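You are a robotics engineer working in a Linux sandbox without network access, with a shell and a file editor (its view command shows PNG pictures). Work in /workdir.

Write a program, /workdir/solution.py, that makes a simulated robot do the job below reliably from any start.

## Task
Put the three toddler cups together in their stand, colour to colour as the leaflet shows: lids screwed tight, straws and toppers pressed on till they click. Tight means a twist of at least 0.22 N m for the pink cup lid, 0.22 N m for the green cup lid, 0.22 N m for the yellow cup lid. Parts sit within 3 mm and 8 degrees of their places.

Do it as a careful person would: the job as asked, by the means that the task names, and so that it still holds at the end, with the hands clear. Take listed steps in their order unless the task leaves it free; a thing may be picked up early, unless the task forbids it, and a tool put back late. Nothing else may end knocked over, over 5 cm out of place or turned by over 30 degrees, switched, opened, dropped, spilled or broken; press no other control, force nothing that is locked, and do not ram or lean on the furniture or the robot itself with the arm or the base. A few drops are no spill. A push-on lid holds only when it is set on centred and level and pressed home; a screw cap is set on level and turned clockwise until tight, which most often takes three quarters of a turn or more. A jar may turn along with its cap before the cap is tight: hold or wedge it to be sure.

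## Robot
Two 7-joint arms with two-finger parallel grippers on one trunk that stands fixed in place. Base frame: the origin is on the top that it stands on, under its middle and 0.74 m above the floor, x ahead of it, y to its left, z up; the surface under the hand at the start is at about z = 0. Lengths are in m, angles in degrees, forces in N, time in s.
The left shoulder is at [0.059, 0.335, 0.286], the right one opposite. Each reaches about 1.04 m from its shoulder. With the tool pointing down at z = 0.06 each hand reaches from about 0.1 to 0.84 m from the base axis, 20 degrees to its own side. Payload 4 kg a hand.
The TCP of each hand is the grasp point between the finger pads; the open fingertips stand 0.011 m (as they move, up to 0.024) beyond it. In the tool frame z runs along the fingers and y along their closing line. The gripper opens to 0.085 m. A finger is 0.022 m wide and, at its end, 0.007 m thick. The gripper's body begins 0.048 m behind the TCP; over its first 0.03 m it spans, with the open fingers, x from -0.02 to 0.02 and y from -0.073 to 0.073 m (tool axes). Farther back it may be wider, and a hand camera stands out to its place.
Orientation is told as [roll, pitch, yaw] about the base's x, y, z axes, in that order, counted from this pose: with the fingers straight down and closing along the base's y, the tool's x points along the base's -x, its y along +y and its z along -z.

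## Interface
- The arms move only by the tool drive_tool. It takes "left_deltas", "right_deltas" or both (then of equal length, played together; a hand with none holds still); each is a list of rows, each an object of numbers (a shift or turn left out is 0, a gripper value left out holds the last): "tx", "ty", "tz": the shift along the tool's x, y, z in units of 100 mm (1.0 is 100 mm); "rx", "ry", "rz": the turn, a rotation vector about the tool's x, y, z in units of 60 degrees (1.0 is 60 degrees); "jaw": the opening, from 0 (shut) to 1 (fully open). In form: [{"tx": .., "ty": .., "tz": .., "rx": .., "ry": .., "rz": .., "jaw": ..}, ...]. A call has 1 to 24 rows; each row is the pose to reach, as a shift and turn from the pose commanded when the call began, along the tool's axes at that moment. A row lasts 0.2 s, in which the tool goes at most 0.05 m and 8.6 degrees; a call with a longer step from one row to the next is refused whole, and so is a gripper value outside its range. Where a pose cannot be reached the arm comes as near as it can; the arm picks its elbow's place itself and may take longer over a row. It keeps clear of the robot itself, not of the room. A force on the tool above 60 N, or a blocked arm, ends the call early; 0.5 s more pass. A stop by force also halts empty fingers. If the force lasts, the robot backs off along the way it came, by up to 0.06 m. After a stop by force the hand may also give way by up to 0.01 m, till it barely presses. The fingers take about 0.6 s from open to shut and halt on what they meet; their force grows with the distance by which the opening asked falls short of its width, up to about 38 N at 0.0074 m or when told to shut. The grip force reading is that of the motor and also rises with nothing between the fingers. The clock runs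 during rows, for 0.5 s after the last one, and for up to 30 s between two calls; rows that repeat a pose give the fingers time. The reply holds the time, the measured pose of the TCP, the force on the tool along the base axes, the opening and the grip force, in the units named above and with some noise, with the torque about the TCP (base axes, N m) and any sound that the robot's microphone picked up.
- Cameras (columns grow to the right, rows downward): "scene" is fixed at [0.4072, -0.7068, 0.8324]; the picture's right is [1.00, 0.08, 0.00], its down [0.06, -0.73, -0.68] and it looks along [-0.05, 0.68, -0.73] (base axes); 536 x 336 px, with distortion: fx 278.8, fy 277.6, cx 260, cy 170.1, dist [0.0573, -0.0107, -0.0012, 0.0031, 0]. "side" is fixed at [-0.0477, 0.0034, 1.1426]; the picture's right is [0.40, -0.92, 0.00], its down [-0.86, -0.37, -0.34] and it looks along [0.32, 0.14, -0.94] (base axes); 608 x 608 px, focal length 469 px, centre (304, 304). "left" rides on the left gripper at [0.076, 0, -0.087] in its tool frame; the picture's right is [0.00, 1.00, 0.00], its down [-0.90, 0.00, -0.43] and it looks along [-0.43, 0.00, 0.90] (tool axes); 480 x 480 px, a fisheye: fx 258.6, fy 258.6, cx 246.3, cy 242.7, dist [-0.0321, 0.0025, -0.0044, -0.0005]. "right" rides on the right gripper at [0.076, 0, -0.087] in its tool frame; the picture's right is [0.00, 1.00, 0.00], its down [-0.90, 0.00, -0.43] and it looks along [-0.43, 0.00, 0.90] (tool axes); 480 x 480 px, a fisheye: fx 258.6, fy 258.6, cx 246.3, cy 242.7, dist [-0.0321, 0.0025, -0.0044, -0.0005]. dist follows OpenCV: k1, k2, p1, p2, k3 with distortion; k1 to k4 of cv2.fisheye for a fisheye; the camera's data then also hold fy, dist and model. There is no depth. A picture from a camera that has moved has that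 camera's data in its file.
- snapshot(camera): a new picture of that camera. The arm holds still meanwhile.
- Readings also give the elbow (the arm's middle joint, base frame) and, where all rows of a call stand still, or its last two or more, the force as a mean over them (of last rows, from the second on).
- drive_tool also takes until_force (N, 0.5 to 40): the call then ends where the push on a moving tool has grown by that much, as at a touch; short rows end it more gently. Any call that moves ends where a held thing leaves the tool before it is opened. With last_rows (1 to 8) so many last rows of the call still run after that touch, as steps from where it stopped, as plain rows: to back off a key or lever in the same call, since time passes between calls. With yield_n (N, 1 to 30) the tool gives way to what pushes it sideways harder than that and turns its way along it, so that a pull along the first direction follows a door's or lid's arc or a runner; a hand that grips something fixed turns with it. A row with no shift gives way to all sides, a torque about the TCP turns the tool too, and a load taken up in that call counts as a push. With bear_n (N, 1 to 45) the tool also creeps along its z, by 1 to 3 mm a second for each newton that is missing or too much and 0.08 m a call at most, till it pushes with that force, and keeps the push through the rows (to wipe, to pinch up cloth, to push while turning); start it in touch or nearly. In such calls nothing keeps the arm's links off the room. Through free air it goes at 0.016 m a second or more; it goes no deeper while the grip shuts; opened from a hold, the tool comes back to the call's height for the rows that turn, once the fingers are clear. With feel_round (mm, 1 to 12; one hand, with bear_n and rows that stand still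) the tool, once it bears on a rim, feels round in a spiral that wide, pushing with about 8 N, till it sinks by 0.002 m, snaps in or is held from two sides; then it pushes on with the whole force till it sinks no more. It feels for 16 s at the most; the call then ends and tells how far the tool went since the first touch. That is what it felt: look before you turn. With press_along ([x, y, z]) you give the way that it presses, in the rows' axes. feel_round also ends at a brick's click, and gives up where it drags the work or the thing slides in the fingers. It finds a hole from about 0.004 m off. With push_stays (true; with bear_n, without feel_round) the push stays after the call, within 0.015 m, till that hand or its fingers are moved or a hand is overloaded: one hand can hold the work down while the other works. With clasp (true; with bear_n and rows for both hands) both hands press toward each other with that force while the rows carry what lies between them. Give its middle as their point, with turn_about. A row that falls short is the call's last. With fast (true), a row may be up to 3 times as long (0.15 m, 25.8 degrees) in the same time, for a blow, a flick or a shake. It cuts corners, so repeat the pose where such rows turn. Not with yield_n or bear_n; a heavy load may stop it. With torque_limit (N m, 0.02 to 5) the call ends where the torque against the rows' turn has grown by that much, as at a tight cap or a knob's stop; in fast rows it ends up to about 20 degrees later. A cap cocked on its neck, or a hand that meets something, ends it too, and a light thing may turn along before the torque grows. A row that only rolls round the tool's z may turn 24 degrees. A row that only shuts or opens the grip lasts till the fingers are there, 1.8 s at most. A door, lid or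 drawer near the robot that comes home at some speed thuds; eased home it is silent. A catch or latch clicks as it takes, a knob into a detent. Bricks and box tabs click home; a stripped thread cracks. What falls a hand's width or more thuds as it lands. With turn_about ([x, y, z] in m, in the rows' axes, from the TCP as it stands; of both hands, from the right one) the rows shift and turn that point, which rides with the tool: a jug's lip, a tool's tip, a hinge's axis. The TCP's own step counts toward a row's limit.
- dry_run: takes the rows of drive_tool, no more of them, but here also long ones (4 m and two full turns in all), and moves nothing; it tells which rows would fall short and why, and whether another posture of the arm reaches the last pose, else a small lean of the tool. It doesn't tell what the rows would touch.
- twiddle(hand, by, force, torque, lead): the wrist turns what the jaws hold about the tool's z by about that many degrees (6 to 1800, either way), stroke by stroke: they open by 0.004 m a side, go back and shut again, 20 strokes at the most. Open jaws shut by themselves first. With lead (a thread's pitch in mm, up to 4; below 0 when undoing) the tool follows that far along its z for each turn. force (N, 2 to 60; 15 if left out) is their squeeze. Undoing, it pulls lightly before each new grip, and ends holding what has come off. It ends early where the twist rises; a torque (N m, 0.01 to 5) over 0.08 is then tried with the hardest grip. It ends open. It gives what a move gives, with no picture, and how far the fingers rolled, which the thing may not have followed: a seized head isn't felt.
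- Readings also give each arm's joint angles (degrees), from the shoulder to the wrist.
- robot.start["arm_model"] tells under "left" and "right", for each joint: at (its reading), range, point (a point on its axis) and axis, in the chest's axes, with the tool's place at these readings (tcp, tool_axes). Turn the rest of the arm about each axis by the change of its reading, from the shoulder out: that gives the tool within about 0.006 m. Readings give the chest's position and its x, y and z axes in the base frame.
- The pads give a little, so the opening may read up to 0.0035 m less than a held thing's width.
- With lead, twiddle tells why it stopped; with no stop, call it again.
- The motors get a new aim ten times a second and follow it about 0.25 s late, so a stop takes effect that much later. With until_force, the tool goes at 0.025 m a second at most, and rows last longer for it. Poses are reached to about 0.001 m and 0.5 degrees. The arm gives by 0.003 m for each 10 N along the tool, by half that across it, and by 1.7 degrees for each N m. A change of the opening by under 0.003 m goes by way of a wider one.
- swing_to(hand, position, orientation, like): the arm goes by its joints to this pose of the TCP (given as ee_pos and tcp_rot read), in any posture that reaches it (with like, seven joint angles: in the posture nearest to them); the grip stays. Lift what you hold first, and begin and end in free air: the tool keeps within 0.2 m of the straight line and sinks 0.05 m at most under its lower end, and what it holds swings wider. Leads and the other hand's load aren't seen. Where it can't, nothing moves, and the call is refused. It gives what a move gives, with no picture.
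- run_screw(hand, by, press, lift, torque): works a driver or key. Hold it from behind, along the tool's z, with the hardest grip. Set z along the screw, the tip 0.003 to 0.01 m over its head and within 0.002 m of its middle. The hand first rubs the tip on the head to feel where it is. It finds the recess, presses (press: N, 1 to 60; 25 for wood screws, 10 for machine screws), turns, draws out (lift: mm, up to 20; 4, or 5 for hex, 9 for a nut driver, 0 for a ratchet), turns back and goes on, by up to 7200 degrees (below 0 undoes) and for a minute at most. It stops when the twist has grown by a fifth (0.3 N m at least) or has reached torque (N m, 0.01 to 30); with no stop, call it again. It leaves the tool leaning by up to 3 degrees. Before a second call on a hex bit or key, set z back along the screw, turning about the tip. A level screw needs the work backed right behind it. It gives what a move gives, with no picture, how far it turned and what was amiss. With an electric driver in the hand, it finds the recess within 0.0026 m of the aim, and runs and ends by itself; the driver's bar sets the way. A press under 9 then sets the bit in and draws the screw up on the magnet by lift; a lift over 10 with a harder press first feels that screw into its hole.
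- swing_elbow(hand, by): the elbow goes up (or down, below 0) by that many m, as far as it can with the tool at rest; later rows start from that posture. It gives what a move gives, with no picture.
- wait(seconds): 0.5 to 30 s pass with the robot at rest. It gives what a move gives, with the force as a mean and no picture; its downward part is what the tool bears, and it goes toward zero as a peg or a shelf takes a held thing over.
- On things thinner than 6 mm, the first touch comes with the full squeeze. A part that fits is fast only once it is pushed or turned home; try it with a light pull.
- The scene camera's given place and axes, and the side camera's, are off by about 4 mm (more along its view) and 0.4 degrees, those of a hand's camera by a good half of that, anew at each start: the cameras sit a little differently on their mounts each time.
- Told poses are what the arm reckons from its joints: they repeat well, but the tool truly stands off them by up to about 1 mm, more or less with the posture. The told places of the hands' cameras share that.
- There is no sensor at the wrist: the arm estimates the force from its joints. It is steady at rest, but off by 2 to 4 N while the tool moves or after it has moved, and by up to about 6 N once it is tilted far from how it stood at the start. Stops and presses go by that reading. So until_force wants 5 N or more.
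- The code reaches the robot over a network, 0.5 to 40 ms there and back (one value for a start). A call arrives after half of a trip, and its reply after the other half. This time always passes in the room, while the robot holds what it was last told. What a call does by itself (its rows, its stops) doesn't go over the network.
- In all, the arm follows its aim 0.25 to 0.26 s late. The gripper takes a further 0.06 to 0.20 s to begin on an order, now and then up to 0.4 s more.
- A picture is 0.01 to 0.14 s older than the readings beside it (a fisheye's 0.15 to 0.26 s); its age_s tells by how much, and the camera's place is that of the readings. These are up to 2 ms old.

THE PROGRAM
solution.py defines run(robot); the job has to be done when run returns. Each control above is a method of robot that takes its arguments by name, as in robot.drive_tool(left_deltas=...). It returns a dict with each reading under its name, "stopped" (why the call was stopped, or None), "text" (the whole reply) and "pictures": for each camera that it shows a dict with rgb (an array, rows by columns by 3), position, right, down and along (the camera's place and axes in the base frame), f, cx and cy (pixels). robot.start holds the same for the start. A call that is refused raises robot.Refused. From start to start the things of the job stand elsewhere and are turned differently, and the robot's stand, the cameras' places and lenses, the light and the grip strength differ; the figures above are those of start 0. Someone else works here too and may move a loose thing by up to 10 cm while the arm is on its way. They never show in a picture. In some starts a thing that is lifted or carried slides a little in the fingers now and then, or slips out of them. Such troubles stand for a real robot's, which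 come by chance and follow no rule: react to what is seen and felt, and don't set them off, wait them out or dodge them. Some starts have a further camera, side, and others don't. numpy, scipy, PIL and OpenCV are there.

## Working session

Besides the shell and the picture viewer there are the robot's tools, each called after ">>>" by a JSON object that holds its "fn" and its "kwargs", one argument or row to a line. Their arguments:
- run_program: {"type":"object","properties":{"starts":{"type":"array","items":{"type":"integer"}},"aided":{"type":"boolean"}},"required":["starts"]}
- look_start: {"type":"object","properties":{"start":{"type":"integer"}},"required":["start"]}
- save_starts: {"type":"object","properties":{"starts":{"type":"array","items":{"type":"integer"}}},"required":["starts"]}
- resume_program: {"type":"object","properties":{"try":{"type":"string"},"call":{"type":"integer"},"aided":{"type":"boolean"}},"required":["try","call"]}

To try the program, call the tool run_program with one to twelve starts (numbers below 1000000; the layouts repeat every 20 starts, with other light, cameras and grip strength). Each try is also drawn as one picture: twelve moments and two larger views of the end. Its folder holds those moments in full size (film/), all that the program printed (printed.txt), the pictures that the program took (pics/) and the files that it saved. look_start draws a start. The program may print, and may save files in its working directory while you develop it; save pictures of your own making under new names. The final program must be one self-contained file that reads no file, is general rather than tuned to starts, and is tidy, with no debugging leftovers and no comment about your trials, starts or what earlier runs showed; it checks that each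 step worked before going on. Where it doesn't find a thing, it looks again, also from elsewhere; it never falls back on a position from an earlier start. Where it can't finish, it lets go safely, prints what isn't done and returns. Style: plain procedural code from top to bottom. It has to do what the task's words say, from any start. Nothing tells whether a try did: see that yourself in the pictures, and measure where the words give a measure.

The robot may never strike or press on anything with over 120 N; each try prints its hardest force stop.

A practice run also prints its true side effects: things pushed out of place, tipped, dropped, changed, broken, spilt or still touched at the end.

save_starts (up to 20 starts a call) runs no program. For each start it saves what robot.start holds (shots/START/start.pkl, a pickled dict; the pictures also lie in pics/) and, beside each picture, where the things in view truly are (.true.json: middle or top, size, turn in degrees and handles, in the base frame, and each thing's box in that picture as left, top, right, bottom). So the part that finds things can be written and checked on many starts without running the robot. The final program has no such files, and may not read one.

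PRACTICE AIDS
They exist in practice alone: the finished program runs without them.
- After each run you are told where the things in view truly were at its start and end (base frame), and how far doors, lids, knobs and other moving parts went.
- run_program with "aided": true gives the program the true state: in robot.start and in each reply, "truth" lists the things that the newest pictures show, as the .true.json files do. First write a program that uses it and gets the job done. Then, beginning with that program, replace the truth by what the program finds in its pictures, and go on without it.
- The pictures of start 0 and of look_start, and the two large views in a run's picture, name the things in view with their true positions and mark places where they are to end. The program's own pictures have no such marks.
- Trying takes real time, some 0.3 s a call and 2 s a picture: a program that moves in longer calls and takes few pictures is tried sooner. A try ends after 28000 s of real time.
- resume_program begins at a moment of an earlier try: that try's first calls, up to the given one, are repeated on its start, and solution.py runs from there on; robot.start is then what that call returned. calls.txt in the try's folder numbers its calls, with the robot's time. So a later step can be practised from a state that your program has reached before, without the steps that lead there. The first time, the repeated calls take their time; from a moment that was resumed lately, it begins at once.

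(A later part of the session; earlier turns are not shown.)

```bash
cd /workdir && wc -l src/*.py && ls runs | tail -20 && free -m
```

```text
  143 src/a_head.py
  122 src/b_pictures.py
   87 src/c_stand.py
   33 src/d_room.py
  175 src/e_fit.py
  227 src/f_arm.py
  170 src/g_find.py
  189 src/h_move.py
  152 src/i_plan.py
  293 src/j_sight.py
  422 src/k_job.py
 2013 total
015_start120
015_start126
015_start135
016_start0
016_start2
016_start4
016_start7
017_start6
018_start1
018_start10
018_start11
018_start12
018_start13
018_start14
018_start17
018_start3
018_start5
018_start6
018_start8
018_start9
               total        used        free      shared  buff/cache   available
Mem:            3984         382        3344          13         494        3602
Swap:              0           0           0
```

```bash
cd /workdir && cat src/a_head.py src/b_pictures.py src/c_stand.py src/d_room.py
```

```text
"""Puts three toddler cups together in their stand, colour to colour.

The hand cameras survey the table; every part is then measured from close by, carried along a
checked path, measured again in the fingers, set in place under force control and looked at.
Lengths are in m, forces in N, angles in degrees unless a name says otherwise.
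"""
import cv2
import numpy as np
from scipy import ndimage
from scipy.optimize import least_squares
from scipy.sparse.csgraph import dijkstra
from scipy.spatial.transform import Rotation

HANDS = ("left", "right")
COLOURS = ("pink", "green", "yellow")
STEPS = ("boot", "cup", "seal", "lid", "straw", "topper")
UP = np.array([0.0, 0.0, 1.0])

# Each part is round: its profile runs (height, radius) from the middle of its foot, round the
# outside and into its mouth.
PROFILES = {
    "boot": [(0, 0), (0, .0289), (.0336, .0289), (.0336, .0265), (.004, .0265)],
    "cup": [(0, 0), (0, .026), (.0785, .026), (.080, .0243), (.094, .0243), (.094, .0215), (.078, .0215)],
    "seal": [(0, 0), (0, .004), (.080, .004), (.080, .021), (.085, .021), (.085, .0242),
             (.0875, .0242), (.0875, .007), (.0985, .007), (.0985, 0)],
    "lid": [(0, 0), (0, .0289), (.0183, .0289), (.028, .0122), (.036, .0122), (.036, .0077), (.028, .0077)],
    "straw": [(0, 0), (0, .0072), (.0095, .0072), (.0095, .0115), (.017, .0115), (.018, .004),
              (.0517, .004), (.0517, .0025), (.045, .0025)],
    "topper": [(0, 0), (0, .0115), (.015, .0115), (.017, .0107), (.021, .0131), (.026, .014),
               (.031, .0131), (.036, .0098), (.039, .0052), (.040, 0)],
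}

# The room that each part takes up, as cylinders (from height, to height, radius).
BULK = {
    "boot": [(0, .034, .029)],
    "cup": [(0, .095, .026)],
    "seal": [(0, .080, .004), (.080, .0875, .0242), (.0875, .0985, .007)],
    "lid": [(0, .022, .029), (.022, .027, .022), (.027, .037, .012)],
    "straw": [(0, .009, .0072), (.009, .018, .0115), (.018, .052, .004)],
    "topper": [(0, .057, .014)],
}

# How each part can come to rest: the angles of its axis from upright.
RESTS = {"boot": (0, 90, 180), "cup": (0, 90, 180), "seal": (76,), "lid": (0, 90, 148, 180),
         "straw": (0, 102), "topper": (0, 88)}

# Where the pads may hold a part: from height, to height, the width there, and a cost.
HOLDS = {
    "boot": [(.015, .034, .058, 0)],
    "cup": [(.056, .095, .052, 0)],
    "seal": [(.0887, .0985, .014, 0), (.05, .078, .008, 20)],
    "lid": [(.004, .020, .058, 0), (.029, .037, .024, 60)],
    "straw": [(.0195, .052, .008, 0)],
    "topper": [(.017, .036, .028, 0)],
}
CUP_WAIST = [(.04, .077, .052, 0)]

# Heights in the stand of a part's foot: when seated, when it first can catch, when it hangs clear.
SEATED = {"boot": .014, "cup": .018, "seal": .029, "lid": .101, "straw": .129, "topper": .167}
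ENTRY = {"boot": .026, "cup": .048, "seal": .033, "lid": .1165, "straw": .138, "topper": .181}
HOVER = {"boot": .042, "cup": .064, "seal": .129, "lid": .144, "straw": .154, "topper": .197}
LID_SET_ON = .107
HOME_WITHIN = {"boot": .005, "cup": .006, "seal": .0025, "lid": .004}
# The height of the opening that takes each part, and the height on the part from which it then shows.
MOUTH = {"boot": .026, "cup": .048, "seal": .113, "lid": .12, "straw": .138, "topper": .15}
SHOWS_FROM = {"boot": .013, "cup": .05, "seal": .084, "lid": .004, "straw": .018, "topper": .001}
CLICKING = ("straw", "topper")

STAND_OFF, LIFT = .05, .05     # how far the hand stands back from a part, and lifts it
PEEP = .05                     # the least opening at which the camera sees well between the fingers
LID_OPENING, RUN_DOWN, TIGHTENING_STROKE = .07, 620, 20
TIGHT, TIGHT_ENOUGH = .5, .33  # N m: the twist aimed at, and the least if the cup slips in the fingers
LEAST_MATCH = .36
TRIES = 6
SURVEY = {"left": [(.25, .52), (.39, .52), (.39, .3), (.39, .09), (.25, .09), (.27, .3)],
          "right": [(.27, -.42), (.39, -.42), (.39, -.26), (.39, -.08), (.25, -.08), (.27, -.26)]}

# The stand: three rings in a row, and a coloured dot beside each.
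PITCH, DOT_TO_RING, DOT_RADIUS, PLATE_TOP, RING_TOP = .1, .046, .006, .014, .026

# The furniture on the table.
TRAY_HALF, TRAY_FLOOR, TRAY_RIM = np.array([.168, .138]), .004, .008
LEAFLET_FACE, LEAFLET_HALF, LEAFLET_TOP = np.array([-.866, 0, .5]), .22, .272

world = {}
rng = np.random.default_rng(1)


# ---------------------------------------------------------------- geometry

def unit(v):
    v = np.asarray(v, float)
    return v / (np.linalg.norm(v, axis=-1, keepdims=True) + 1e-12)


def norm(v):
    return np.linalg.norm(v, axis=-1)


def heading(degrees):
    a = np.radians(degrees)
    return np.stack([np.cos(a), np.sin(a), np.zeros_like(a)], -1)


def bearing(v):
    return np.degrees(np.arctan2(v[..., 1], v[..., 0]))


def turn(axis, degrees):
    return Rotation.from_rotvec(np.radians(degrees)[..., None] * axis).as_matrix()


def angle_between(a, b):
    return np.degrees(np.arccos(np.clip(np.sum(a * b, -1), -1, 1)))


def across(axis):
    """Two unit vectors square to an axis and to each other."""
    first = unit(np.cross(axis, UP if abs(axis[2]) < .9 else [1, 0, 0]))
    return first, np.cross(axis, first)


def circle(axis, count):
    """Unit vectors evenly round an axis."""
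    angles = np.linspace(0, 2 * np.pi, count, endpoint=False)
    return np.c_[np.cos(angles), np.sin(angles)] @ across(axis)


def level_grid(xs, ys, z):
    return np.stack(np.broadcast_arrays(xs[:, None], ys[None, :], z), -1)


def at_height(point, z):
    return np.array([point[0], point[1], z])


def in_base(frame, point):
    """A point given in a frame on the table (x, y, heading), in the base frame."""
    return at_height(frame, 0) + np.asarray(point) @ turn(UP, frame[2]).T


def in_frame(frame, point):
    return (point - at_height(frame, 0)) @ turn(UP, frame[2])
# ---------------------------------------------------------------- pictures

def ramp(value, low, high):
    return np.clip((value - low) / (high - low), 0, 1)


def white_balance(rgb):
    """Gains that make the pale surfaces of a picture neutral."""
    px = rgb[::3, ::3].reshape(-1, 3).astype(np.float32)
    top, low = px.max(1), px.min(1)
    pale = px[(low > 120) & (top < 250) & (top - low < .2 * top)]
    if len(pale) < 200:
        return np.ones(3, np.float32)
    return np.median(pale[:, 1:2] / pale, 0)


def camera_axes(picture):
    u, _, v = np.linalg.svd(np.array([picture["right"], picture["down"], picture["along"]]))
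    return u @ v


def tool_pose(hand, readings=None):
    readings = readings or world["readings"]
    turned = Rotation.from_euler("xyz", readings[hand + "_tcp_rot"], degrees=True).as_matrix()
    return np.array(readings[hand + "_ee_pos"]), turned @ FINGERS_DOWN


def clear_of_hand(view, soft, readings):
    """The pixels that show neither the hand itself nor the rim of the lens."""
    dark = (soft.max(-1) < 62) & (np.ptp(soft, axis=-1) < 28)
    labels, _ = ndimage.label(cv2.morphologyEx(dark.astype(np.uint8), cv2.MORPH_OPEN, np.ones((3, 3))))
    rim = np.unique(np.r_[labels[0], labels[-1], labels[:, 0], labels[:, -1]])
    hidden = cv2.morphologyEx(np.isin(labels, rim[rim > 0]).astype(np.uint8), cv2.MORPH_CLOSE, np.ones((9, 9)))
    tcp, axes = tool_pose(view["hand"], readings)
    opening = readings[view["hand"] + "_width"]
    for side in (1, -1):
        pad = np.array([(x, side * (opening / 2 + y), fingertip(opening) - z)
                        for x in (-PAD_HALF, PAD_HALF) for y in (0, .007) for z in (0, .02, .04)])
        cv2.fillConvexPoly(hidden, cv2.convexHull(np.round(project(view, tcp + pad @ axes.T)).astype(np.int32)), 1)
    hidden[norm(np.indices(hidden.shape).transpose(1, 2, 0) - view["centre"][::-1]) > view["focal"][0]] = 1
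    hidden[[0, -1]] = hidden[:, [0, -1]] = 1
    return 1 - cv2.dilate(hidden, np.ones((5, 5))).astype(np.float32)


def make_view(hand, picture, readings):
    """A hand-camera picture with its pose, colour masks and edge directions."""
    axes = camera_axes(picture)
    view = {"hand": hand, "source": (hand, picture, readings), "rgb": picture["rgb"] * world["gains"][hand],
            "told": (readings[hand + "_ee_pos"] + world["lever"][hand] @ axes, axes), "dist": picture["dist"],
            "focal": np.array([picture["f"], picture["fy"]]), "centre": np.array([picture["cx"], picture["cy"]])}
    remount(view, world["mount"][hand])
    soft = cv2.GaussianBlur(view["rgb"], (0, 0), .7)
    view["clear"] = clear_of_hand(view, soft, readings)

    r, g, b = np.moveaxis(soft, -1, 0) / (soft.max(-1) + 25)
    view["pale"] = ramp(np.ptp([r, g, b], axis=0), .3, .15) * ramp(soft.max(-1), 70, 100)
    glare = ramp(picture["rgb"][..., 0].astype(np.float32), 235, 252) * ramp(g - b, .42, .32)
    r = np.where(glare > 0, np.maximum(r, g + glare * (g - b)), r)
    pink = ramp(np.minimum(r - g, r - g - 1.6 * (g - b)), .06, .14)
    yellow = ramp(g - b - 1.75 * (r - g), -.01, .08) * ramp(r - g, -.03, 0) * ramp(g - b, .14, .22)
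    view["masks"] = {"pink": pink, "green": ramp(np.minimum(g - r, 1.5 * (g - b)), .04, .12), "yellow": yellow}
    view["wood"] = ramp(r - g, .04, .08) * ramp(g - b, .07, .12) * (1 - yellow) * (1 - pink)

    log = np.log(soft + 30)
    gx, gy = cv2.Sobel(log, -1, 1, 0) / 8, cv2.Sobel(log, -1, 0, 1) / 8
    strength = (gx * gx + gy * gy).sum(-1) + .016 ** 2
    edges = np.dstack([(gx * gx - gy * gy).sum(-1), 2 * (gx * gy).sum(-1)])
    view["edges"] = edges * (view["clear"] / strength)[..., None]
    view["soft edges"] = 1.3 * cv2.GaussianBlur(view["edges"], (0, 0), 1.3)
    return view


def remount(view, error):
    """Corrects the told camera pose by its mounting error (shift, turn; camera axes)."""
    position, axes = view["told"]
    view["eye"] = position + error[:3] @ axes
    view["axes"] = Rotation.from_rotvec(error[3:]).as_matrix() @ axes


def project(view, points):
    c = ((points - view["eye"]) @ view["axes"].T).astype(np.float32)
    radius = np.hypot(c[..., 0], c[..., 1]) + 1e-9
    theta = np.arctan2(radius, c[..., 2])
    t2, k = theta * theta, view["dist"]
    scale = theta * (1 + t2 * (k[0] + t2 * (k[1] + t2 * (k[2] + t2 * k[3])))) / radius
    scale = np.where(theta > 1.2, 1e5, scale)
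    return c[..., :2] * scale[..., None] * view["focal"] + view["centre"]


def sample(image, pixels):
    flat = pixels.reshape(-1, 2).astype(np.float32)
    padded = np.resize(flat, (-(-len(flat) // 512), 512, 2))
    values = cv2.remap(image, padded, None, cv2.INTER_LINEAR)
    return values.reshape(-1, *image.shape[2:])[:len(flat)].reshape(pixels.shape[:-1] + image.shape[2:])


def behind_leaflet(eye, points):
    if "leaflet" not in world:
        return np.zeros(points.shape[:-1], bool)
    foot = at_height(world["leaflet"], 0)
    near, far = (eye - foot) @ LEAFLET_FACE, (points - foot) @ LEAFLET_FACE
    crossing = eye - foot + (near / (near - far + 1e-9))[..., None] * (points - eye)
    return (near * far < 0) & (np.abs(crossing[..., 1]) < LEAFLET_HALF) & (crossing[..., 2] < LEAFLET_TOP)


def merged(views, image_of, points):
    """What the views show at these points, as a mean that favours cameras straight above."""
    total, weight = 0, 1e-4
    for view in views:
        pixels = project(view, points)
        w = sample(view["clear"], pixels) * unit(view["eye"] - points)[..., 2] ** 6
        w *= ~behind_leaflet(view["eye"], points)
        total, weight = total + w * sample(image_of(view), pixels), weight + w
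    return total / weight


def peaks(score, size, count):
    """Indices of the highest local maxima."""
    found = np.argwhere(score == ndimage.maximum_filter(score, size))
    return found[np.argsort(-score[tuple(found.T)])[:count]]


# ---------------------------------------------------------------- the stand

def dot_places(stand):
    """The three dots of a stand (x and y of the middle ring, heading from pink to yellow)."""
    along = heading(stand[2])
    middle = at_height(stand, PLATE_TOP) - DOT_TO_RING * np.cross(UP, along)
    return middle + np.outer([-PITCH, 0, PITCH], along)


def ring_place(colour, z):
    stand = world["stand"]
    return at_height(stand, z) + (COLOURS.index(colour) - 1) * PITCH * heading(stand[2])


def find_stand(views):
    """The stand's pose from its row of dots, or None."""
    cell = .002
    grid = level_grid(np.arange(0, .62, cell), np.arange(-.45, .5, cell), PLATE_TOP)
    spots = []
    for colour in COLOURS:
        seen = merged(views, lambda view: view["masks"][colour], grid).astype(np.float32)
        spot = cv2.blur(seen, (3, 3)) - 2 * cv2.blur(seen, (11, 11)) + .5 * cv2.blur(seen, (5, 5))
        spots.append(spot)
    wide = [ndimage.maximum_filter(spot, 5) for spot in spots]
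    angles = np.arange(0, 360.)
    best, stand = .15, None
    for i, j in peaks(spots[1], 7, 12):
        steps = heading(angles)[:, 1::-1] * PITCH / cell
        ends = np.array([sample(wide[0], [j, i] - steps), sample(wide[2], [j, i] + steps)])
        score = np.minimum(ends.min(0), spots[1][i, j]) + .2 * ends.sum(0)
        if score.max() > best:
            best, angle = score.max(), angles[score.argmax()]
            stand = np.r_[(grid[i, j] + DOT_TO_RING * heading(angle + 90))[:2], angle]
    return stand


def find_dot(view, colour, place):
    """The pixel of a dot that lies near this place, or None if it isn't seen whole."""
    steps = np.arange(-.009, .0091, .0005)
    patch = level_grid(steps, steps, 0)
    radius = norm(patch)
    if unit(view["eye"] - place)[2] < .6:
        return None
    start = place
    for _ in range(4):
        weight = sample(view["masks"][colour], project(view, place + patch)) * (radius < .009)
        if weight.sum() < 60:
            return None
        place = place + np.tensordot(weight, patch, 2) / weight.sum()
    inner, outer = radius < .6 * DOT_RADIUS, (radius > 1.3 * DOT_RADIUS) & (radius < .009)
    for _ in range(3):
        pixels = project(view, place + patch)
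        rgb = sample(view["rgb"], pixels)
        ground = np.median(rgb[outer], 0)
        tint = np.median(rgb[inner], 0) - ground
        tint_only = tint - ground * (tint @ ground) / (ground @ ground)
        weight = ramp((rgb - ground) @ tint_only / (tint @ tint_only + 1e-6), .2, .8) * (radius < .009)
        place = place + np.tensordot(weight, patch, 2) / (weight.sum() + 1e-6)
    area = weight.sum() * .0005 ** 2 / (np.pi * DOT_RADIUS ** 2)
    whole = .8 < area < 1.25 and weight[outer].mean() < .15 and sample(view["clear"], pixels).min() > .5
    return project(view, place) if whole and norm(place - start) < .012 else None


def sight_dots(views, stand):
    sights = [(view, k, find_dot(view, COLOURS[k], place))
              for view in views for k, place in enumerate(dot_places(stand))]
    return [sight for sight in sights if sight[2] is not None]


def calibrate(hand, views):
    """Finds a hand camera's mounting error from the dots, seen from several sides."""
    sights = sight_dots(views, world["stand"])
    spread = np.array([.002] * 3 + [.003] * 3)

    def misfit(x):
        for view in views:
            remount(view, x[:6] * spread)
        places = dot_places(world["stand"] + x[6:] * [.001, .001, 1])
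        return np.concatenate([(project(view, places[k]) - pixel) / .3 for view, k, pixel in sights]
                              + [.5 * x[:6]])

    fit = least_squares(misfit, np.full(9, .1), diff_step=.05, loss="soft_l1")
    misfit(fit.x)
    world["mount"][hand] = fit.x[:6] * spread
    world["stand"] = world["stand"] + fit.x[6:] * [.001, .001, 1]


# ---------------------------------------------------------------- the room
# A tray is known by the x and y of its middle and by its heading.

def match_table(wood, middle, angle, boxes, reach):
    """Where near a point a turned pattern of boxes (x from, to, y from, to, weight) fits the wood best."""
    cell = .002
    steps = np.arange(-np.abs(boxes)[:, :4].max() - reach - .01, np.abs(boxes)[:, :4].max() + reach + .01, cell)
    grid = in_base(np.r_[middle, angle], level_grid(steps, steps, 0))
    sums = cv2.integral(2 * sample(wood, (grid[..., 1::-1] + 1) / cell).astype(np.float64) - 1)
    i = np.flatnonzero(np.abs(steps) <= reach)
    score = 0
    for *box, weight in boxes:
        a, b, c, d = (i + k for k in np.round(np.array(box) / cell).astype(int))
        score = score + weight * (sums[np.ix_(b, d)] - sums[np.ix_(a, d)] - sums[np.ix_(b, c)] + sums[np.ix_(a, c)])
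    a, b = np.unravel_index(score.argmax(), score.shape)
    return score.max(), np.r_[grid[i[a], i[b], :2] - cell / 2, angle]


def find_room(views):
    """The table's far right corner, the rack, the tray and the leaflet's foot."""
    steps = np.arange(-1, 1, .002)
    wood = merged(views, lambda view: view["wood"], level_grid(steps, steps, .002)).astype(np.float32)
    edges = [(-.5, 0, 0, .05, 1), (-.5, 0, -.05, 0, -1), (-.1, 0, 0, .3, 1), (0, .04, 0, .3, -1),
             (-.44, -.14, .08, .31, -.2), (-.44, -.14, .81, 1.04, -.2)]
    corner = match_table(wood, (.62, -.52), 0, edges, .25)[1][:2]
    x, y = TRAY_HALF
    rim = [(-x, x, -y, y, -2), (-x - .015, x + .015, -y - .015, y + .015, 1)]
    trays = [max((match_table(wood, corner + offset, angle, rim, .08) for angle in range(-16, 17)),
                 key=lambda fit: fit[0])[1] for offset in ([-.29, .195], [-.29, .926])]
    front = [(-.02, 0, -.2, .2, 1), (0, .012, -.2, .2, -1)]
    foot = corner + [-.2, .56]
    foot[0] = match_table(wood, foot, 0, front, .04)[1][0]
    world.update(corner=corner, trays=trays, leaflet=foot)
```

```bash
cd /workdir && cat src/e_fit.py src/f_arm.py
```

```text
# ---------------------------------------------------------------- fitting a part to pictures
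# A pose is a pair: the middle of the part's foot, and its axis from foot to top.

def length_of(kind):
    return max(z for z, _ in PROFILES[kind])


def middle_of(kind, pose):
    return pose[0] + pose[1] * length_of(kind) / 2


def radius_at(kind, heights):
    """The outer radius of a part at these heights along its axis; negative beyond its ends."""
    z, r = np.array(PROFILES[kind], float).T
    top = np.argmax(z) + 1
    return np.interp(heights, z[1:top] + np.arange(top - 1) * 1e-7, r[1:top], left=-1, right=-1)


def outline(kind, pose, view, above=-1.):
    """A part's visible edges: points, outward normals in the picture, and which bound its shape."""
    foot, axis = pose
    z, r = np.array(PROFILES[kind], float).T
    normals = unit(np.c_[np.diff(z), -np.diff(r)])
    height = (view["eye"] - foot) @ axis
    offset = view["eye"] - foot - height * axis + 1e-6 * across(axis)[0]
    frame = np.array([unit(offset), np.cross(axis, unit(offset)), axis])
    spacing = max(.0025, r.max() / 7)
    rows = []
    for k, (nr, nz) in enumerate(normals):
        reach = (nr * r[k] - nz * (height - z[k])) / norm(offset)
        if nr > abs(reach):
            c = reach / nr
            count = int(np.ceil(np.hypot(z[k + 1] - z[k], r[k + 1] - r[k]) / spacing))
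            for s in np.sqrt(1 - c * c) * np.array([1, -1]):
                for t in (np.arange(count) + .5) / count:
                    rt, zt = r[k] + t * (r[k + 1] - r[k]), z[k] + t * (z[k + 1] - z[k])
                    rows.append([rt * c, rt * s, zt, -nz * c, -nz * s, nr, nr * c, nr * s, nz, 1])
        br, bz = normals[k - 1]
        if k and br * nz - bz * nr > 0:
            count = max(14, int(2 * np.pi * r[k] / spacing))
            for a in np.arange(count) * 2 * np.pi / count:
                c, s = np.cos(a), np.sin(a)
                faces = [n[0] * (norm(offset) * c - r[k]) + n[1] * (height - z[k]) > 0
                         for n in normals[k - 1:k + 1]]
                if faces[0] != faces[1] or (faces[0] and br * nr + bz * nz < .8):
                    rows.append([r[k] * c, r[k] * s, z[k], -s, c, 0,
                                 (br + nr) * c, (br + nr) * s, bz + nz, faces[0] != faces[1]])
    rows = np.array(rows)
    rays = unit([norm(offset), 0, height] - rows[:, :3])
    steps = np.arange(.002, .1, .002)
    blocked = []
    for way in (1, -1):
        line = rows[:, None, :3] + way * steps[:, None] * rays[:, None]
        blocked.append((norm(line[..., :2]) < radius_at(kind, line[..., 2]) - .0005).any(1))
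    shown = ~blocked[0] & (rows[:, 2] >= above)
    points = foot + rows[shown, :3] @ frame
    here, along, out = (project(view, points + .001 * d @ frame)
                        for d in (np.zeros(3), rows[shown, 3:6], rows[shown, 6:9]))
    normal = unit(along - here)[:, ::-1] * [1, -1]
    normal *= np.where(np.sum(normal * (out - here), 1) < 0, -1, 1)[:, None]
    return points, normal, (rows[shown, 9] > 0) & ~blocked[1][shown]


def shifted(points, pivot, twists):
    """Points moved by each twist (a shift, and a turn in radians about the pivot)."""
    turns = Rotation.from_rotvec(twists[:, 3:]).as_matrix()
    return (points - pivot) @ turns.transpose(0, 2, 1) + (pivot + twists[:, :3])[:, None]


def shifted_pose(pose, pivot, twist):
    foot, tip = shifted(np.array([pose[0], pose[0] + pose[1]]), pivot, twist[None])[0]
    return foot, unit(tip - foot)


def freedoms(shifts, turns=()):
    """The ways a pose may be off, each as a twist of its likely size."""
    return np.array([[*s, 0, 0, 0] for s in shifts] + [[0, 0, 0, *np.radians(t)] for t in turns], float)


def match(kind, colour, pose, views, twists, pivot, width=1.5, above=-1.):
    """How well the pictures show the part at each twist of this pose (about 0 to 1)."""
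    total, weight = np.zeros(len(twists)), 0
    for view in views:
        points, normal, bounds = outline(kind, pose, view, above)
        seen = sample(view["clear"], project(view, points)) > .5 if len(points) else []
        if np.sum(seen) < 8:
            continue
        pixels = project(view, shifted(points[seen], pivot, twists))
        normal, bounds = normal[seen], bounds[seen]
        double = np.c_[normal[:, 0] ** 2 - normal[:, 1] ** 2, 2 * normal[:, 0] * normal[:, 1]]
        edges = (sample(view["edges" if width < 2 else "soft edges"], pixels) * double).sum(-1)
        score = edges.mean(1)
        tube = (points[seen] - pose[0]) @ pose[1] < .079
        if kind == "seal" and 20 < tube.sum() < len(tube) - 8:
            pale = sample(view["pale"], pixels[:, tube] - width * normal[tube]).mean(1)
            halves = np.array([edges[:, tube].mean(1), edges[:, ~tube].mean(1)])
            score = (halves.mean(0) + halves.min(0)) / 2 * ramp(pale, .1, .6)
        elif colour and bounds.any():
            mask, step = view["masks"][colour], normal[bounds] * width
            inside, outside = (sample(mask, pixels[:, bounds] + way * step) for way in (-1, 1))
            score = .4 * score + .6 * (inside - outside).mean(1)
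        total, weight = total + seen.mean() * score, weight + seen.mean()
    return total / max(weight, .5)


def search(kind, colour, pose, views, ways, rounds=5, tries=200, above=-1.):
    """The best matching pose near a guess, by ever closer random tries; and its match."""
    pivot = middle_of(kind, pose)
    mean, spread, score = np.zeros(len(ways)), np.eye(len(ways)), 0
    for k in range(rounds):
        steps = rng.multivariate_normal(np.zeros(len(ways)), spread, tries)
        steps[0] = 0
        twist = mean @ ways
        scores = match(kind, colour, shifted_pose(pose, pivot, twist), views, steps @ ways,
                       pivot + twist[:3], 3 if k < rounds - 3 else 1.5, above)
        ranks = np.argsort(.004 * ((mean + steps) ** 2).sum(1) - scores)
        elite = steps[ranks[:tries // 12]] - steps[ranks[0]]
        mean, score = mean + steps[ranks[0]], scores[ranks[0]]
        spread = .7 * elite.T @ elite / len(elite) + .1 * spread
    return shifted_pose(pose, pivot, mean @ ways), score


def nearest_edges(view, pixels, normal, reach):
    """How far along each normal the picture's edge lies, and how clear it is (0 to 1)."""
    offsets = np.arange(-reach - 1, reach + 1.01, .5)
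    line = pixels[:, None] + offsets[:, None] * normal[:, None]
    rgb = sample(view["rgb"], line)
    slope = ndimage.gaussian_filter1d(norm(rgb[:, 2:] - rgb[:, :-2]), 1, axis=1)
    crest = (slope[:, 1:-1] >= slope[:, :-2]) & (slope[:, 1:-1] > slope[:, 2:])
    k = (slope[:, 1:-1] * crest * np.exp(-(offsets[2:-2] / reach) ** 2)).argmax(1)
    rows = np.arange(len(k))
    before, top, after = (slope[rows, k + i] for i in range(3))
    offset = offsets[2 + k] + .25 * np.clip((after - before) / (2 * top - before - after + 1e-6), -2, 2)
    return offset, crest[rows, k] * ramp(top, 2, 12) * (sample(view["clear"], pixels) > .9)


def polish(kind, pose, views, ways, prior=None, above=-1.):
    """The pose fitted to the pictures' edges, and the share of its outline that lies on them."""
    start = prior or pose
    pivot = middle_of(kind, start)
    twist = np.r_[middle_of(kind, pose) - pivot, np.cross(start[1], pose[1])]
    x, share = np.r_[np.linalg.lstsq(ways.T, twist, rcond=None)[0], 0], 0
    for reach in (2.5, 2, 1.5, 1.5):
        twist = x[:-1] @ ways
        pose = shifted_pose(start, pivot, twist)
        slopes, offsets, weights = [], [], []
        for view in views:
            points, normal, bounds = outline(kind, pose, view, above)
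            if len(points) < 8:
                continue
            pixels = project(view, points)
            moved = project(view, shifted(points, pivot + twist[:3], ways * .1))
            offset, weight = nearest_edges(view, pixels, normal, reach)
            seen = sample(view["clear"], pixels) > .9
            slopes.append(np.c_[10 * ((moved - pixels) * normal).sum(-1).T, .5 * bounds][seen])
            offsets.append((offset - .5 * x[-1] * bounds)[seen])
            weights.append(weight[seen])
        if sum(map(len, weights)) < 12:
            return pose, 0
        slope, offset, weight = (np.concatenate(a) for a in (slopes, offsets, weights))
        step = np.zeros(len(x))
        for _ in range(6):
            miss = offset - slope @ step
            w = weight / (1 + (miss / (.3 * reach)) ** 2) ** 2
            step = np.linalg.solve(slope.T * w @ slope + np.eye(len(x)), slope.T * w @ offset - x)
        x, share = x + step, np.mean(weight * (np.abs(miss) < .8))
    return shifted_pose(start, pivot, x[:-1] @ ways), share


def close_fit(kind, colour, pose, views, ways, above=-1.):
    """The exact pose near a good guess, and its match."""
    found, score = search(kind, colour, pose, views, ways, above=above)
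    if kind == "boot":   # its colour spills onto the wood around it
        found = search(kind, None, found, views, ways, above=above)[0]
    return polish(kind, found, views, ways, pose, above)[0], score
# ---------------------------------------------------------------- the arms

SIDE = {"left": 1, "right": -1}
UPPER_ARM, FOREARM, HAND_LENGTH = .4208, .3143, .3095
JOINT_LOW = np.array([-125, -126, -175, 2, -175, -117, -175])   # the first keeps the wrist before the trunk
JOINT_HIGH = np.array([125, 126, 175, 145, 175, 117, 175])
CAMERA = np.array([.076, 0, -.087])
FULL_OPENING, PAD_HALF = .085, .011
FINGERS_DOWN = np.diag([-1.0, 1.0, -1.0])


def other(hand):
    return HANDS[1 - HANDS.index(hand)]


def shoulder(hand):
    return np.array([.06, .33 * SIDE[hand], .2858])


def joint_signs(hand):
    s = SIDE[hand]
    return np.array([-s, 1, s, 1, s, 1, s])


def spin(axis, radians):
    """Rotation matrices about the base's y (1) or z (2) axis."""
    i, j = (axis + 1) % 3, (axis + 2) % 3
    m = np.zeros(np.shape(radians) + (3, 3))
    m[..., axis, axis] = 1
    m[..., i, i] = m[..., j, j] = np.cos(radians)
    m[..., j, i], m[..., i, j] = np.sin(radians), -np.sin(radians)
    return m


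def forward(hand, joints):
    """Elbow, wrist, TCP and tool axes at these joint angles."""
    a = np.moveaxis(np.radians(joints) * joint_signs(hand), -1, 0)
    upper = spin(2, a[0]) @ spin(1, a[1])
    fore = upper @ spin(2, a[2]) @ spin(1, a[3])
    axes = fore @ spin(2, a[4]) @ spin(1, a[5]) @ spin(2, a[6] + np.pi)
    elbow = shoulder(hand) + UPPER_ARM * upper[..., 2]
    wrist = elbow + FOREARM * fore[..., 2]
    return elbow, wrist, wrist + HAND_LENGTH * axes[..., 2], axes


def postures(hand, tcp, axes, elbows=(0, -30, 30, -60, 60)):
    """Joint angles for a pose, with several elbows and both wrists; NaN where there are none."""
    reach = (tcp - HAND_LENGTH * axes[..., 2] - shoulder(hand))[..., None, :]
    twist = np.radians(elbows)
    with np.errstate(invalid="ignore"):
        bend = np.arccos((norm(reach) ** 2 - UPPER_ARM ** 2 - FOREARM ** 2) / (2 * UPPER_ARM * FOREARM))
        out, up = FOREARM * np.sin(bend), UPPER_ARM + FOREARM * np.cos(bend)
        flat = norm(reach[..., :2])
        aside = np.arcsin(out * np.sin(twist) / flat)
        pan = np.arctan2(reach[..., 1], reach[..., 0]) - aside
        lean = np.arctan2(flat * np.cos(aside), reach[..., 2]) - np.arctan2(out * np.cos(twist), up)
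        fore = spin(2, pan) @ spin(1, lean) @ spin(2, twist) @ spin(1, bend)
        m = np.swapaxes(fore, -1, -2) @ (axes * [-1, -1, 1])[..., None, :, :]
        joints = np.stack(np.broadcast_arrays(
            pan, lean, twist, bend, np.arctan2(m[..., 1, 2], m[..., 0, 2]),
            np.arccos(np.clip(m[..., 2, 2], -1, 1)), np.arctan2(m[..., 2, 1], -m[..., 2, 0])), -1)
        flipped = joints * [1, 1, 1, 1, 1, -1, 1] + np.pi * np.array([0, 0, 0, 0, 1, 0, 1])
        joints = np.degrees(np.concatenate([joints, flipped], -2)) * joint_signs(hand)
        return (joints + 180) % 360 - 180


def strain(joints):
    """A cost that grows near the joint limits and is infinite at them."""
    margin = np.minimum(joints - JOINT_LOW, JOINT_HIGH - joints) / [2, 1, 2, 1, 2, 1, 2]
    cost = (np.clip(22 - margin, 0, None) ** 2).sum(-1) / 6 + .25 * np.abs(joints[..., 2])
    return np.where(margin.min(-1) > 4, cost + .1 * np.abs(joints[..., 4]), np.inf)


def travel(a, b):
    difference = np.abs(a - b)
    return difference.max(-1) + .1 * difference.sum(-1)


def tool_axes(fingers, closing):
    return np.stack(np.broadcast_arrays(np.cross(closing, fingers), closing, fingers), -1)


def leaning(azimuth, tilt):
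    """Tool axes with the camera toward this azimuth, and the hand leant that way by the tilt."""
    azimuth, tilt = np.broadcast_arrays(azimuth, np.radians(tilt))
    fingers = -np.sin(tilt)[..., None] * heading(azimuth) - np.cos(tilt)[..., None] * UP
    return tool_axes(fingers, heading(azimuth - 90))


def fingertip(opening):
    """How far the fingertips stand beyond the TCP."""
    return np.sqrt(.0575 ** 2 - (opening / 2 - .0057) ** 2) - .033


def hand_spheres(opening):
    """The gripper, its camera and the wrist as spheres (x, y, z, radius) in tool axes."""
    y, z = opening / 2, fingertip(opening)
    finger = [(x, y + .0035, z - .003, .0037) for x in (-.008, -.0027, .0027, .008)]
    finger += [(x, y + .0065, z - back, .007) for x in (-.0047, .0047) for back in (.012, .021, .031)]
    finger += [(0, y + .012, z - .044, .014), (0, y + .017, z - .056, .016), (0, y / 2 + .033, -.075, .023),
               (0, .025, -.072, .023), (.06, .018, -.165, .033)]
    body = [(0, 0, -.07, .022), (0, 0, -.11, .045), (.079, 0, -.098, .026), (.05, 0, -.122, .024)]
    body += [(0, 0, -back, .052) for back in (.15, .19, .23, .27, .31)]
    return np.array(finger + [(x, -y, z, r) for x, y, z, r in finger] + body)


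def load_spheres(kind, pose):
    """A held part as small spheres over its skin, in the axes of its pose."""
    points = [pose[0] + z * pose[1] + (r - .004) * circle(pose[1], 10 if r > .008 else 2)
              for low, high, r in BULK[kind] for z in np.linspace(low, high, int((high - low) / .025) + 2)]
    points = np.concatenate(points)
    return np.c_[points, np.full(len(points), .004)]


def carried(spheres, tcp, axes):
    return spheres[:, :3] @ np.swapaxes(axes, -1, -2) + tcp[..., None, :]


def link_spheres(hand, joints):
    elbow, wrist = (p[..., None, :] for p in forward(hand, joints)[:2])
    share = np.linspace(0, 1, 6)[:, None]
    return np.concatenate([elbow + .5 * share * (shoulder(hand) - elbow), wrist + share * (elbow - wrist)], -2)


# ---------------------------------------------------------------- what stands in the way

def part_cylinders(kind, pose, margin=0.):
    return [rod(pose[0] + pose[1] * (low - margin), pose[0] + pose[1] * (high + margin), r + margin)
            for low, high, r in BULK[kind]]


def rod(start, end, radius):
    start, end = np.array(start), np.array(end)
    return [*(start + end) / 2, *unit(end - start), norm(end - start) / 2, radius]


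def slab(xs, ys, zs, frame=np.zeros(3)):
    """A box given by its spans in a frame (x, y, heading): middle, half sizes and axes."""
    spans = np.array([xs, ys, zs])
    return in_base(frame, spans.mean(1)), np.ptp(spans, axis=1) / 2, turn(UP, frame[2])


def pegs():
    """The rack's pegs: top and radius."""
    return [(in_base(world["trays"][0], [ahead, aside, top]), radius) for aside in (-.089, 0, .089)
            for ahead, top, radius in ((.105, .040, .008), (-.102, .015, .0115))]


def solids(cylinders):
    return np.reshape(cylinders, (-1, 8)), [], np.zeros((0, 4))


def obstacles(hand=None, without=None, partner=None):
    """Cylinders, boxes and spheres that one hand must avoid; partner is the other arm's posture."""
    cylinders = [rod((0, 0, 0), (0, 0, .1), .056), rod((-.003, 0, .1), (-.2, 0, .94), .03)]
    cylinders += [rod(at_height(shoulder(h), 0), at_height(shoulder(h), .36), .054) for h in HANDS]
    boxes = [slab((-9, 9), (-9, 9), (-9, 0)), slab((-.125, .072), (-.035, .035), (.06, .127))]
    if "corner" in world:
        x, y = world["corner"]
        boxes += [slab((x - .008, 9), (-9, 9), (-9, 9)), slab((-9, 9), (y + 1.29, 9), (-9, 9)),
                  slab((x - .16, 9), (-9, y - .08), (-9, 9)), slab((-9, x - .085), (y + 1.081, 9), (-9, .128))]
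        x, y = TRAY_HALF
        for tray in world["trays"]:
            boxes += [slab((-x, x), (-y, y), (0, TRAY_FLOOR), tray)]
            boxes += [slab(xs, ys, (0, TRAY_RIM), tray) for way in (1, -1) for xs, ys in
                      (((way * x, way * (x - .007)), (-y, y)), ((-x, x), (way * y, way * (y - .007))))]
        cylinders += [rod(at_height(top, 0), top, radius + .002) for top, radius in pegs()]
    if "stand" in world:
        cylinders += [rod(ring_place(colour, 0), ring_place(colour, RING_TOP), .035) for colour in COLOURS]
        boxes += [slab((-.15, .15), (-.056, .044), (0, PLATE_TOP), world["stand"])]
    for part in world["parts"]:
        if part["pose"] is not None and part is not without:
            cylinders += part_cylinders(part["kind"], part["pose"], .002 * (not part["seated"]))
    spheres = np.zeros((0, 4))
    if hand:
        joints = joints_of(other(hand)) if partner is None else partner
        own = hand_spheres(world["readings"][other(hand) + "_width"])
        links = link_spheres(other(hand), joints)
        spheres = np.r_[np.c_[carried(own, *forward(other(hand), joints)[2:]), own[:, 3] + .004][own[:, 3] > .005],
                        np.c_[links, np.full(len(links), .075)]]
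    return np.array(cylinders), boxes, spheres


def distance(points, things):
    """The distance from each point to the nearest obstacle, exact up to about 0.1."""
    cylinders, boxes, spheres = things
    flat = np.nan_to_num(points.reshape(-1, 3))
    least = np.full(len(flat), .2)
    for middle, half, axes in boxes:
        gap = np.abs((flat - middle) @ axes) - half
        least = np.minimum(least, np.where(gap.max(1) > 0, norm(np.maximum(gap, 0)), gap.max(1)))
    if "leaflet" in world:
        off = flat - at_height(world["leaflet"], 0)
        gap = np.c_[off @ LEAFLET_FACE - .008, np.abs(off[:, 1]) - LEAFLET_HALF, off[:, 2] - LEAFLET_TOP]
        least = np.minimum(least, np.where(gap.max(1) > 0, np.maximum(.8 * norm(np.maximum(gap, 0)), gap.max(1)),
                                           gap.max(1)))
    square = (flat ** 2).sum(1)[:, None]
    low, high = flat.min(0) - .1, flat.max(0) + .1
    for shapes in (cylinders, spheres):
        size = shapes[:, -2:].sum(1) if shapes is cylinders else shapes[:, 3]
        shapes = shapes[((shapes[:, :3] > low - size[:, None]) & (shapes[:, :3] < high + size[:, None])).all(1)]
        apart = square - 2 * flat @ shapes[:, :3].T + (shapes[:, :3] ** 2).sum(1)
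        if shapes.shape[1] == 4:
            gaps = np.sqrt(np.abs(apart)) - shapes[:, 3]
        else:
            along = flat @ shapes[:, 3:6].T - (shapes[:, :3] * shapes[:, 3:6]).sum(1)
            radial, axial = np.sqrt(np.abs(apart - along ** 2)) - shapes[:, 7], np.abs(along) - shapes[:, 6]
            gaps = np.maximum(np.maximum(radial, axial), np.sqrt(np.maximum(radial, 0) ** 2 + np.maximum(axial, 0) ** 2)
                              - (np.maximum(radial, axial) < 0))
        least = np.minimum(least, gaps.min(1, initial=1))
    return least.reshape(points.shape[:-1])


def hand_clearance(spheres, tcp, axes, things):
    return (distance(carried(spheres, tcp, axes), things) - spheres[:, 3]).min(-1)


def arm_clearance(hand, joints, things):
    return distance(link_spheres(hand, joints), things).min(-1) - .062


def in_sight(eye, point, things, short=.035):
    """Whether nothing stands between a camera and a point."""
    steps = np.arange(short, norm(eye - point) - .03, .008)
    return len(steps) == 0 or distance(point + steps[:, None] * unit(eye - point), things).min() > 0
```

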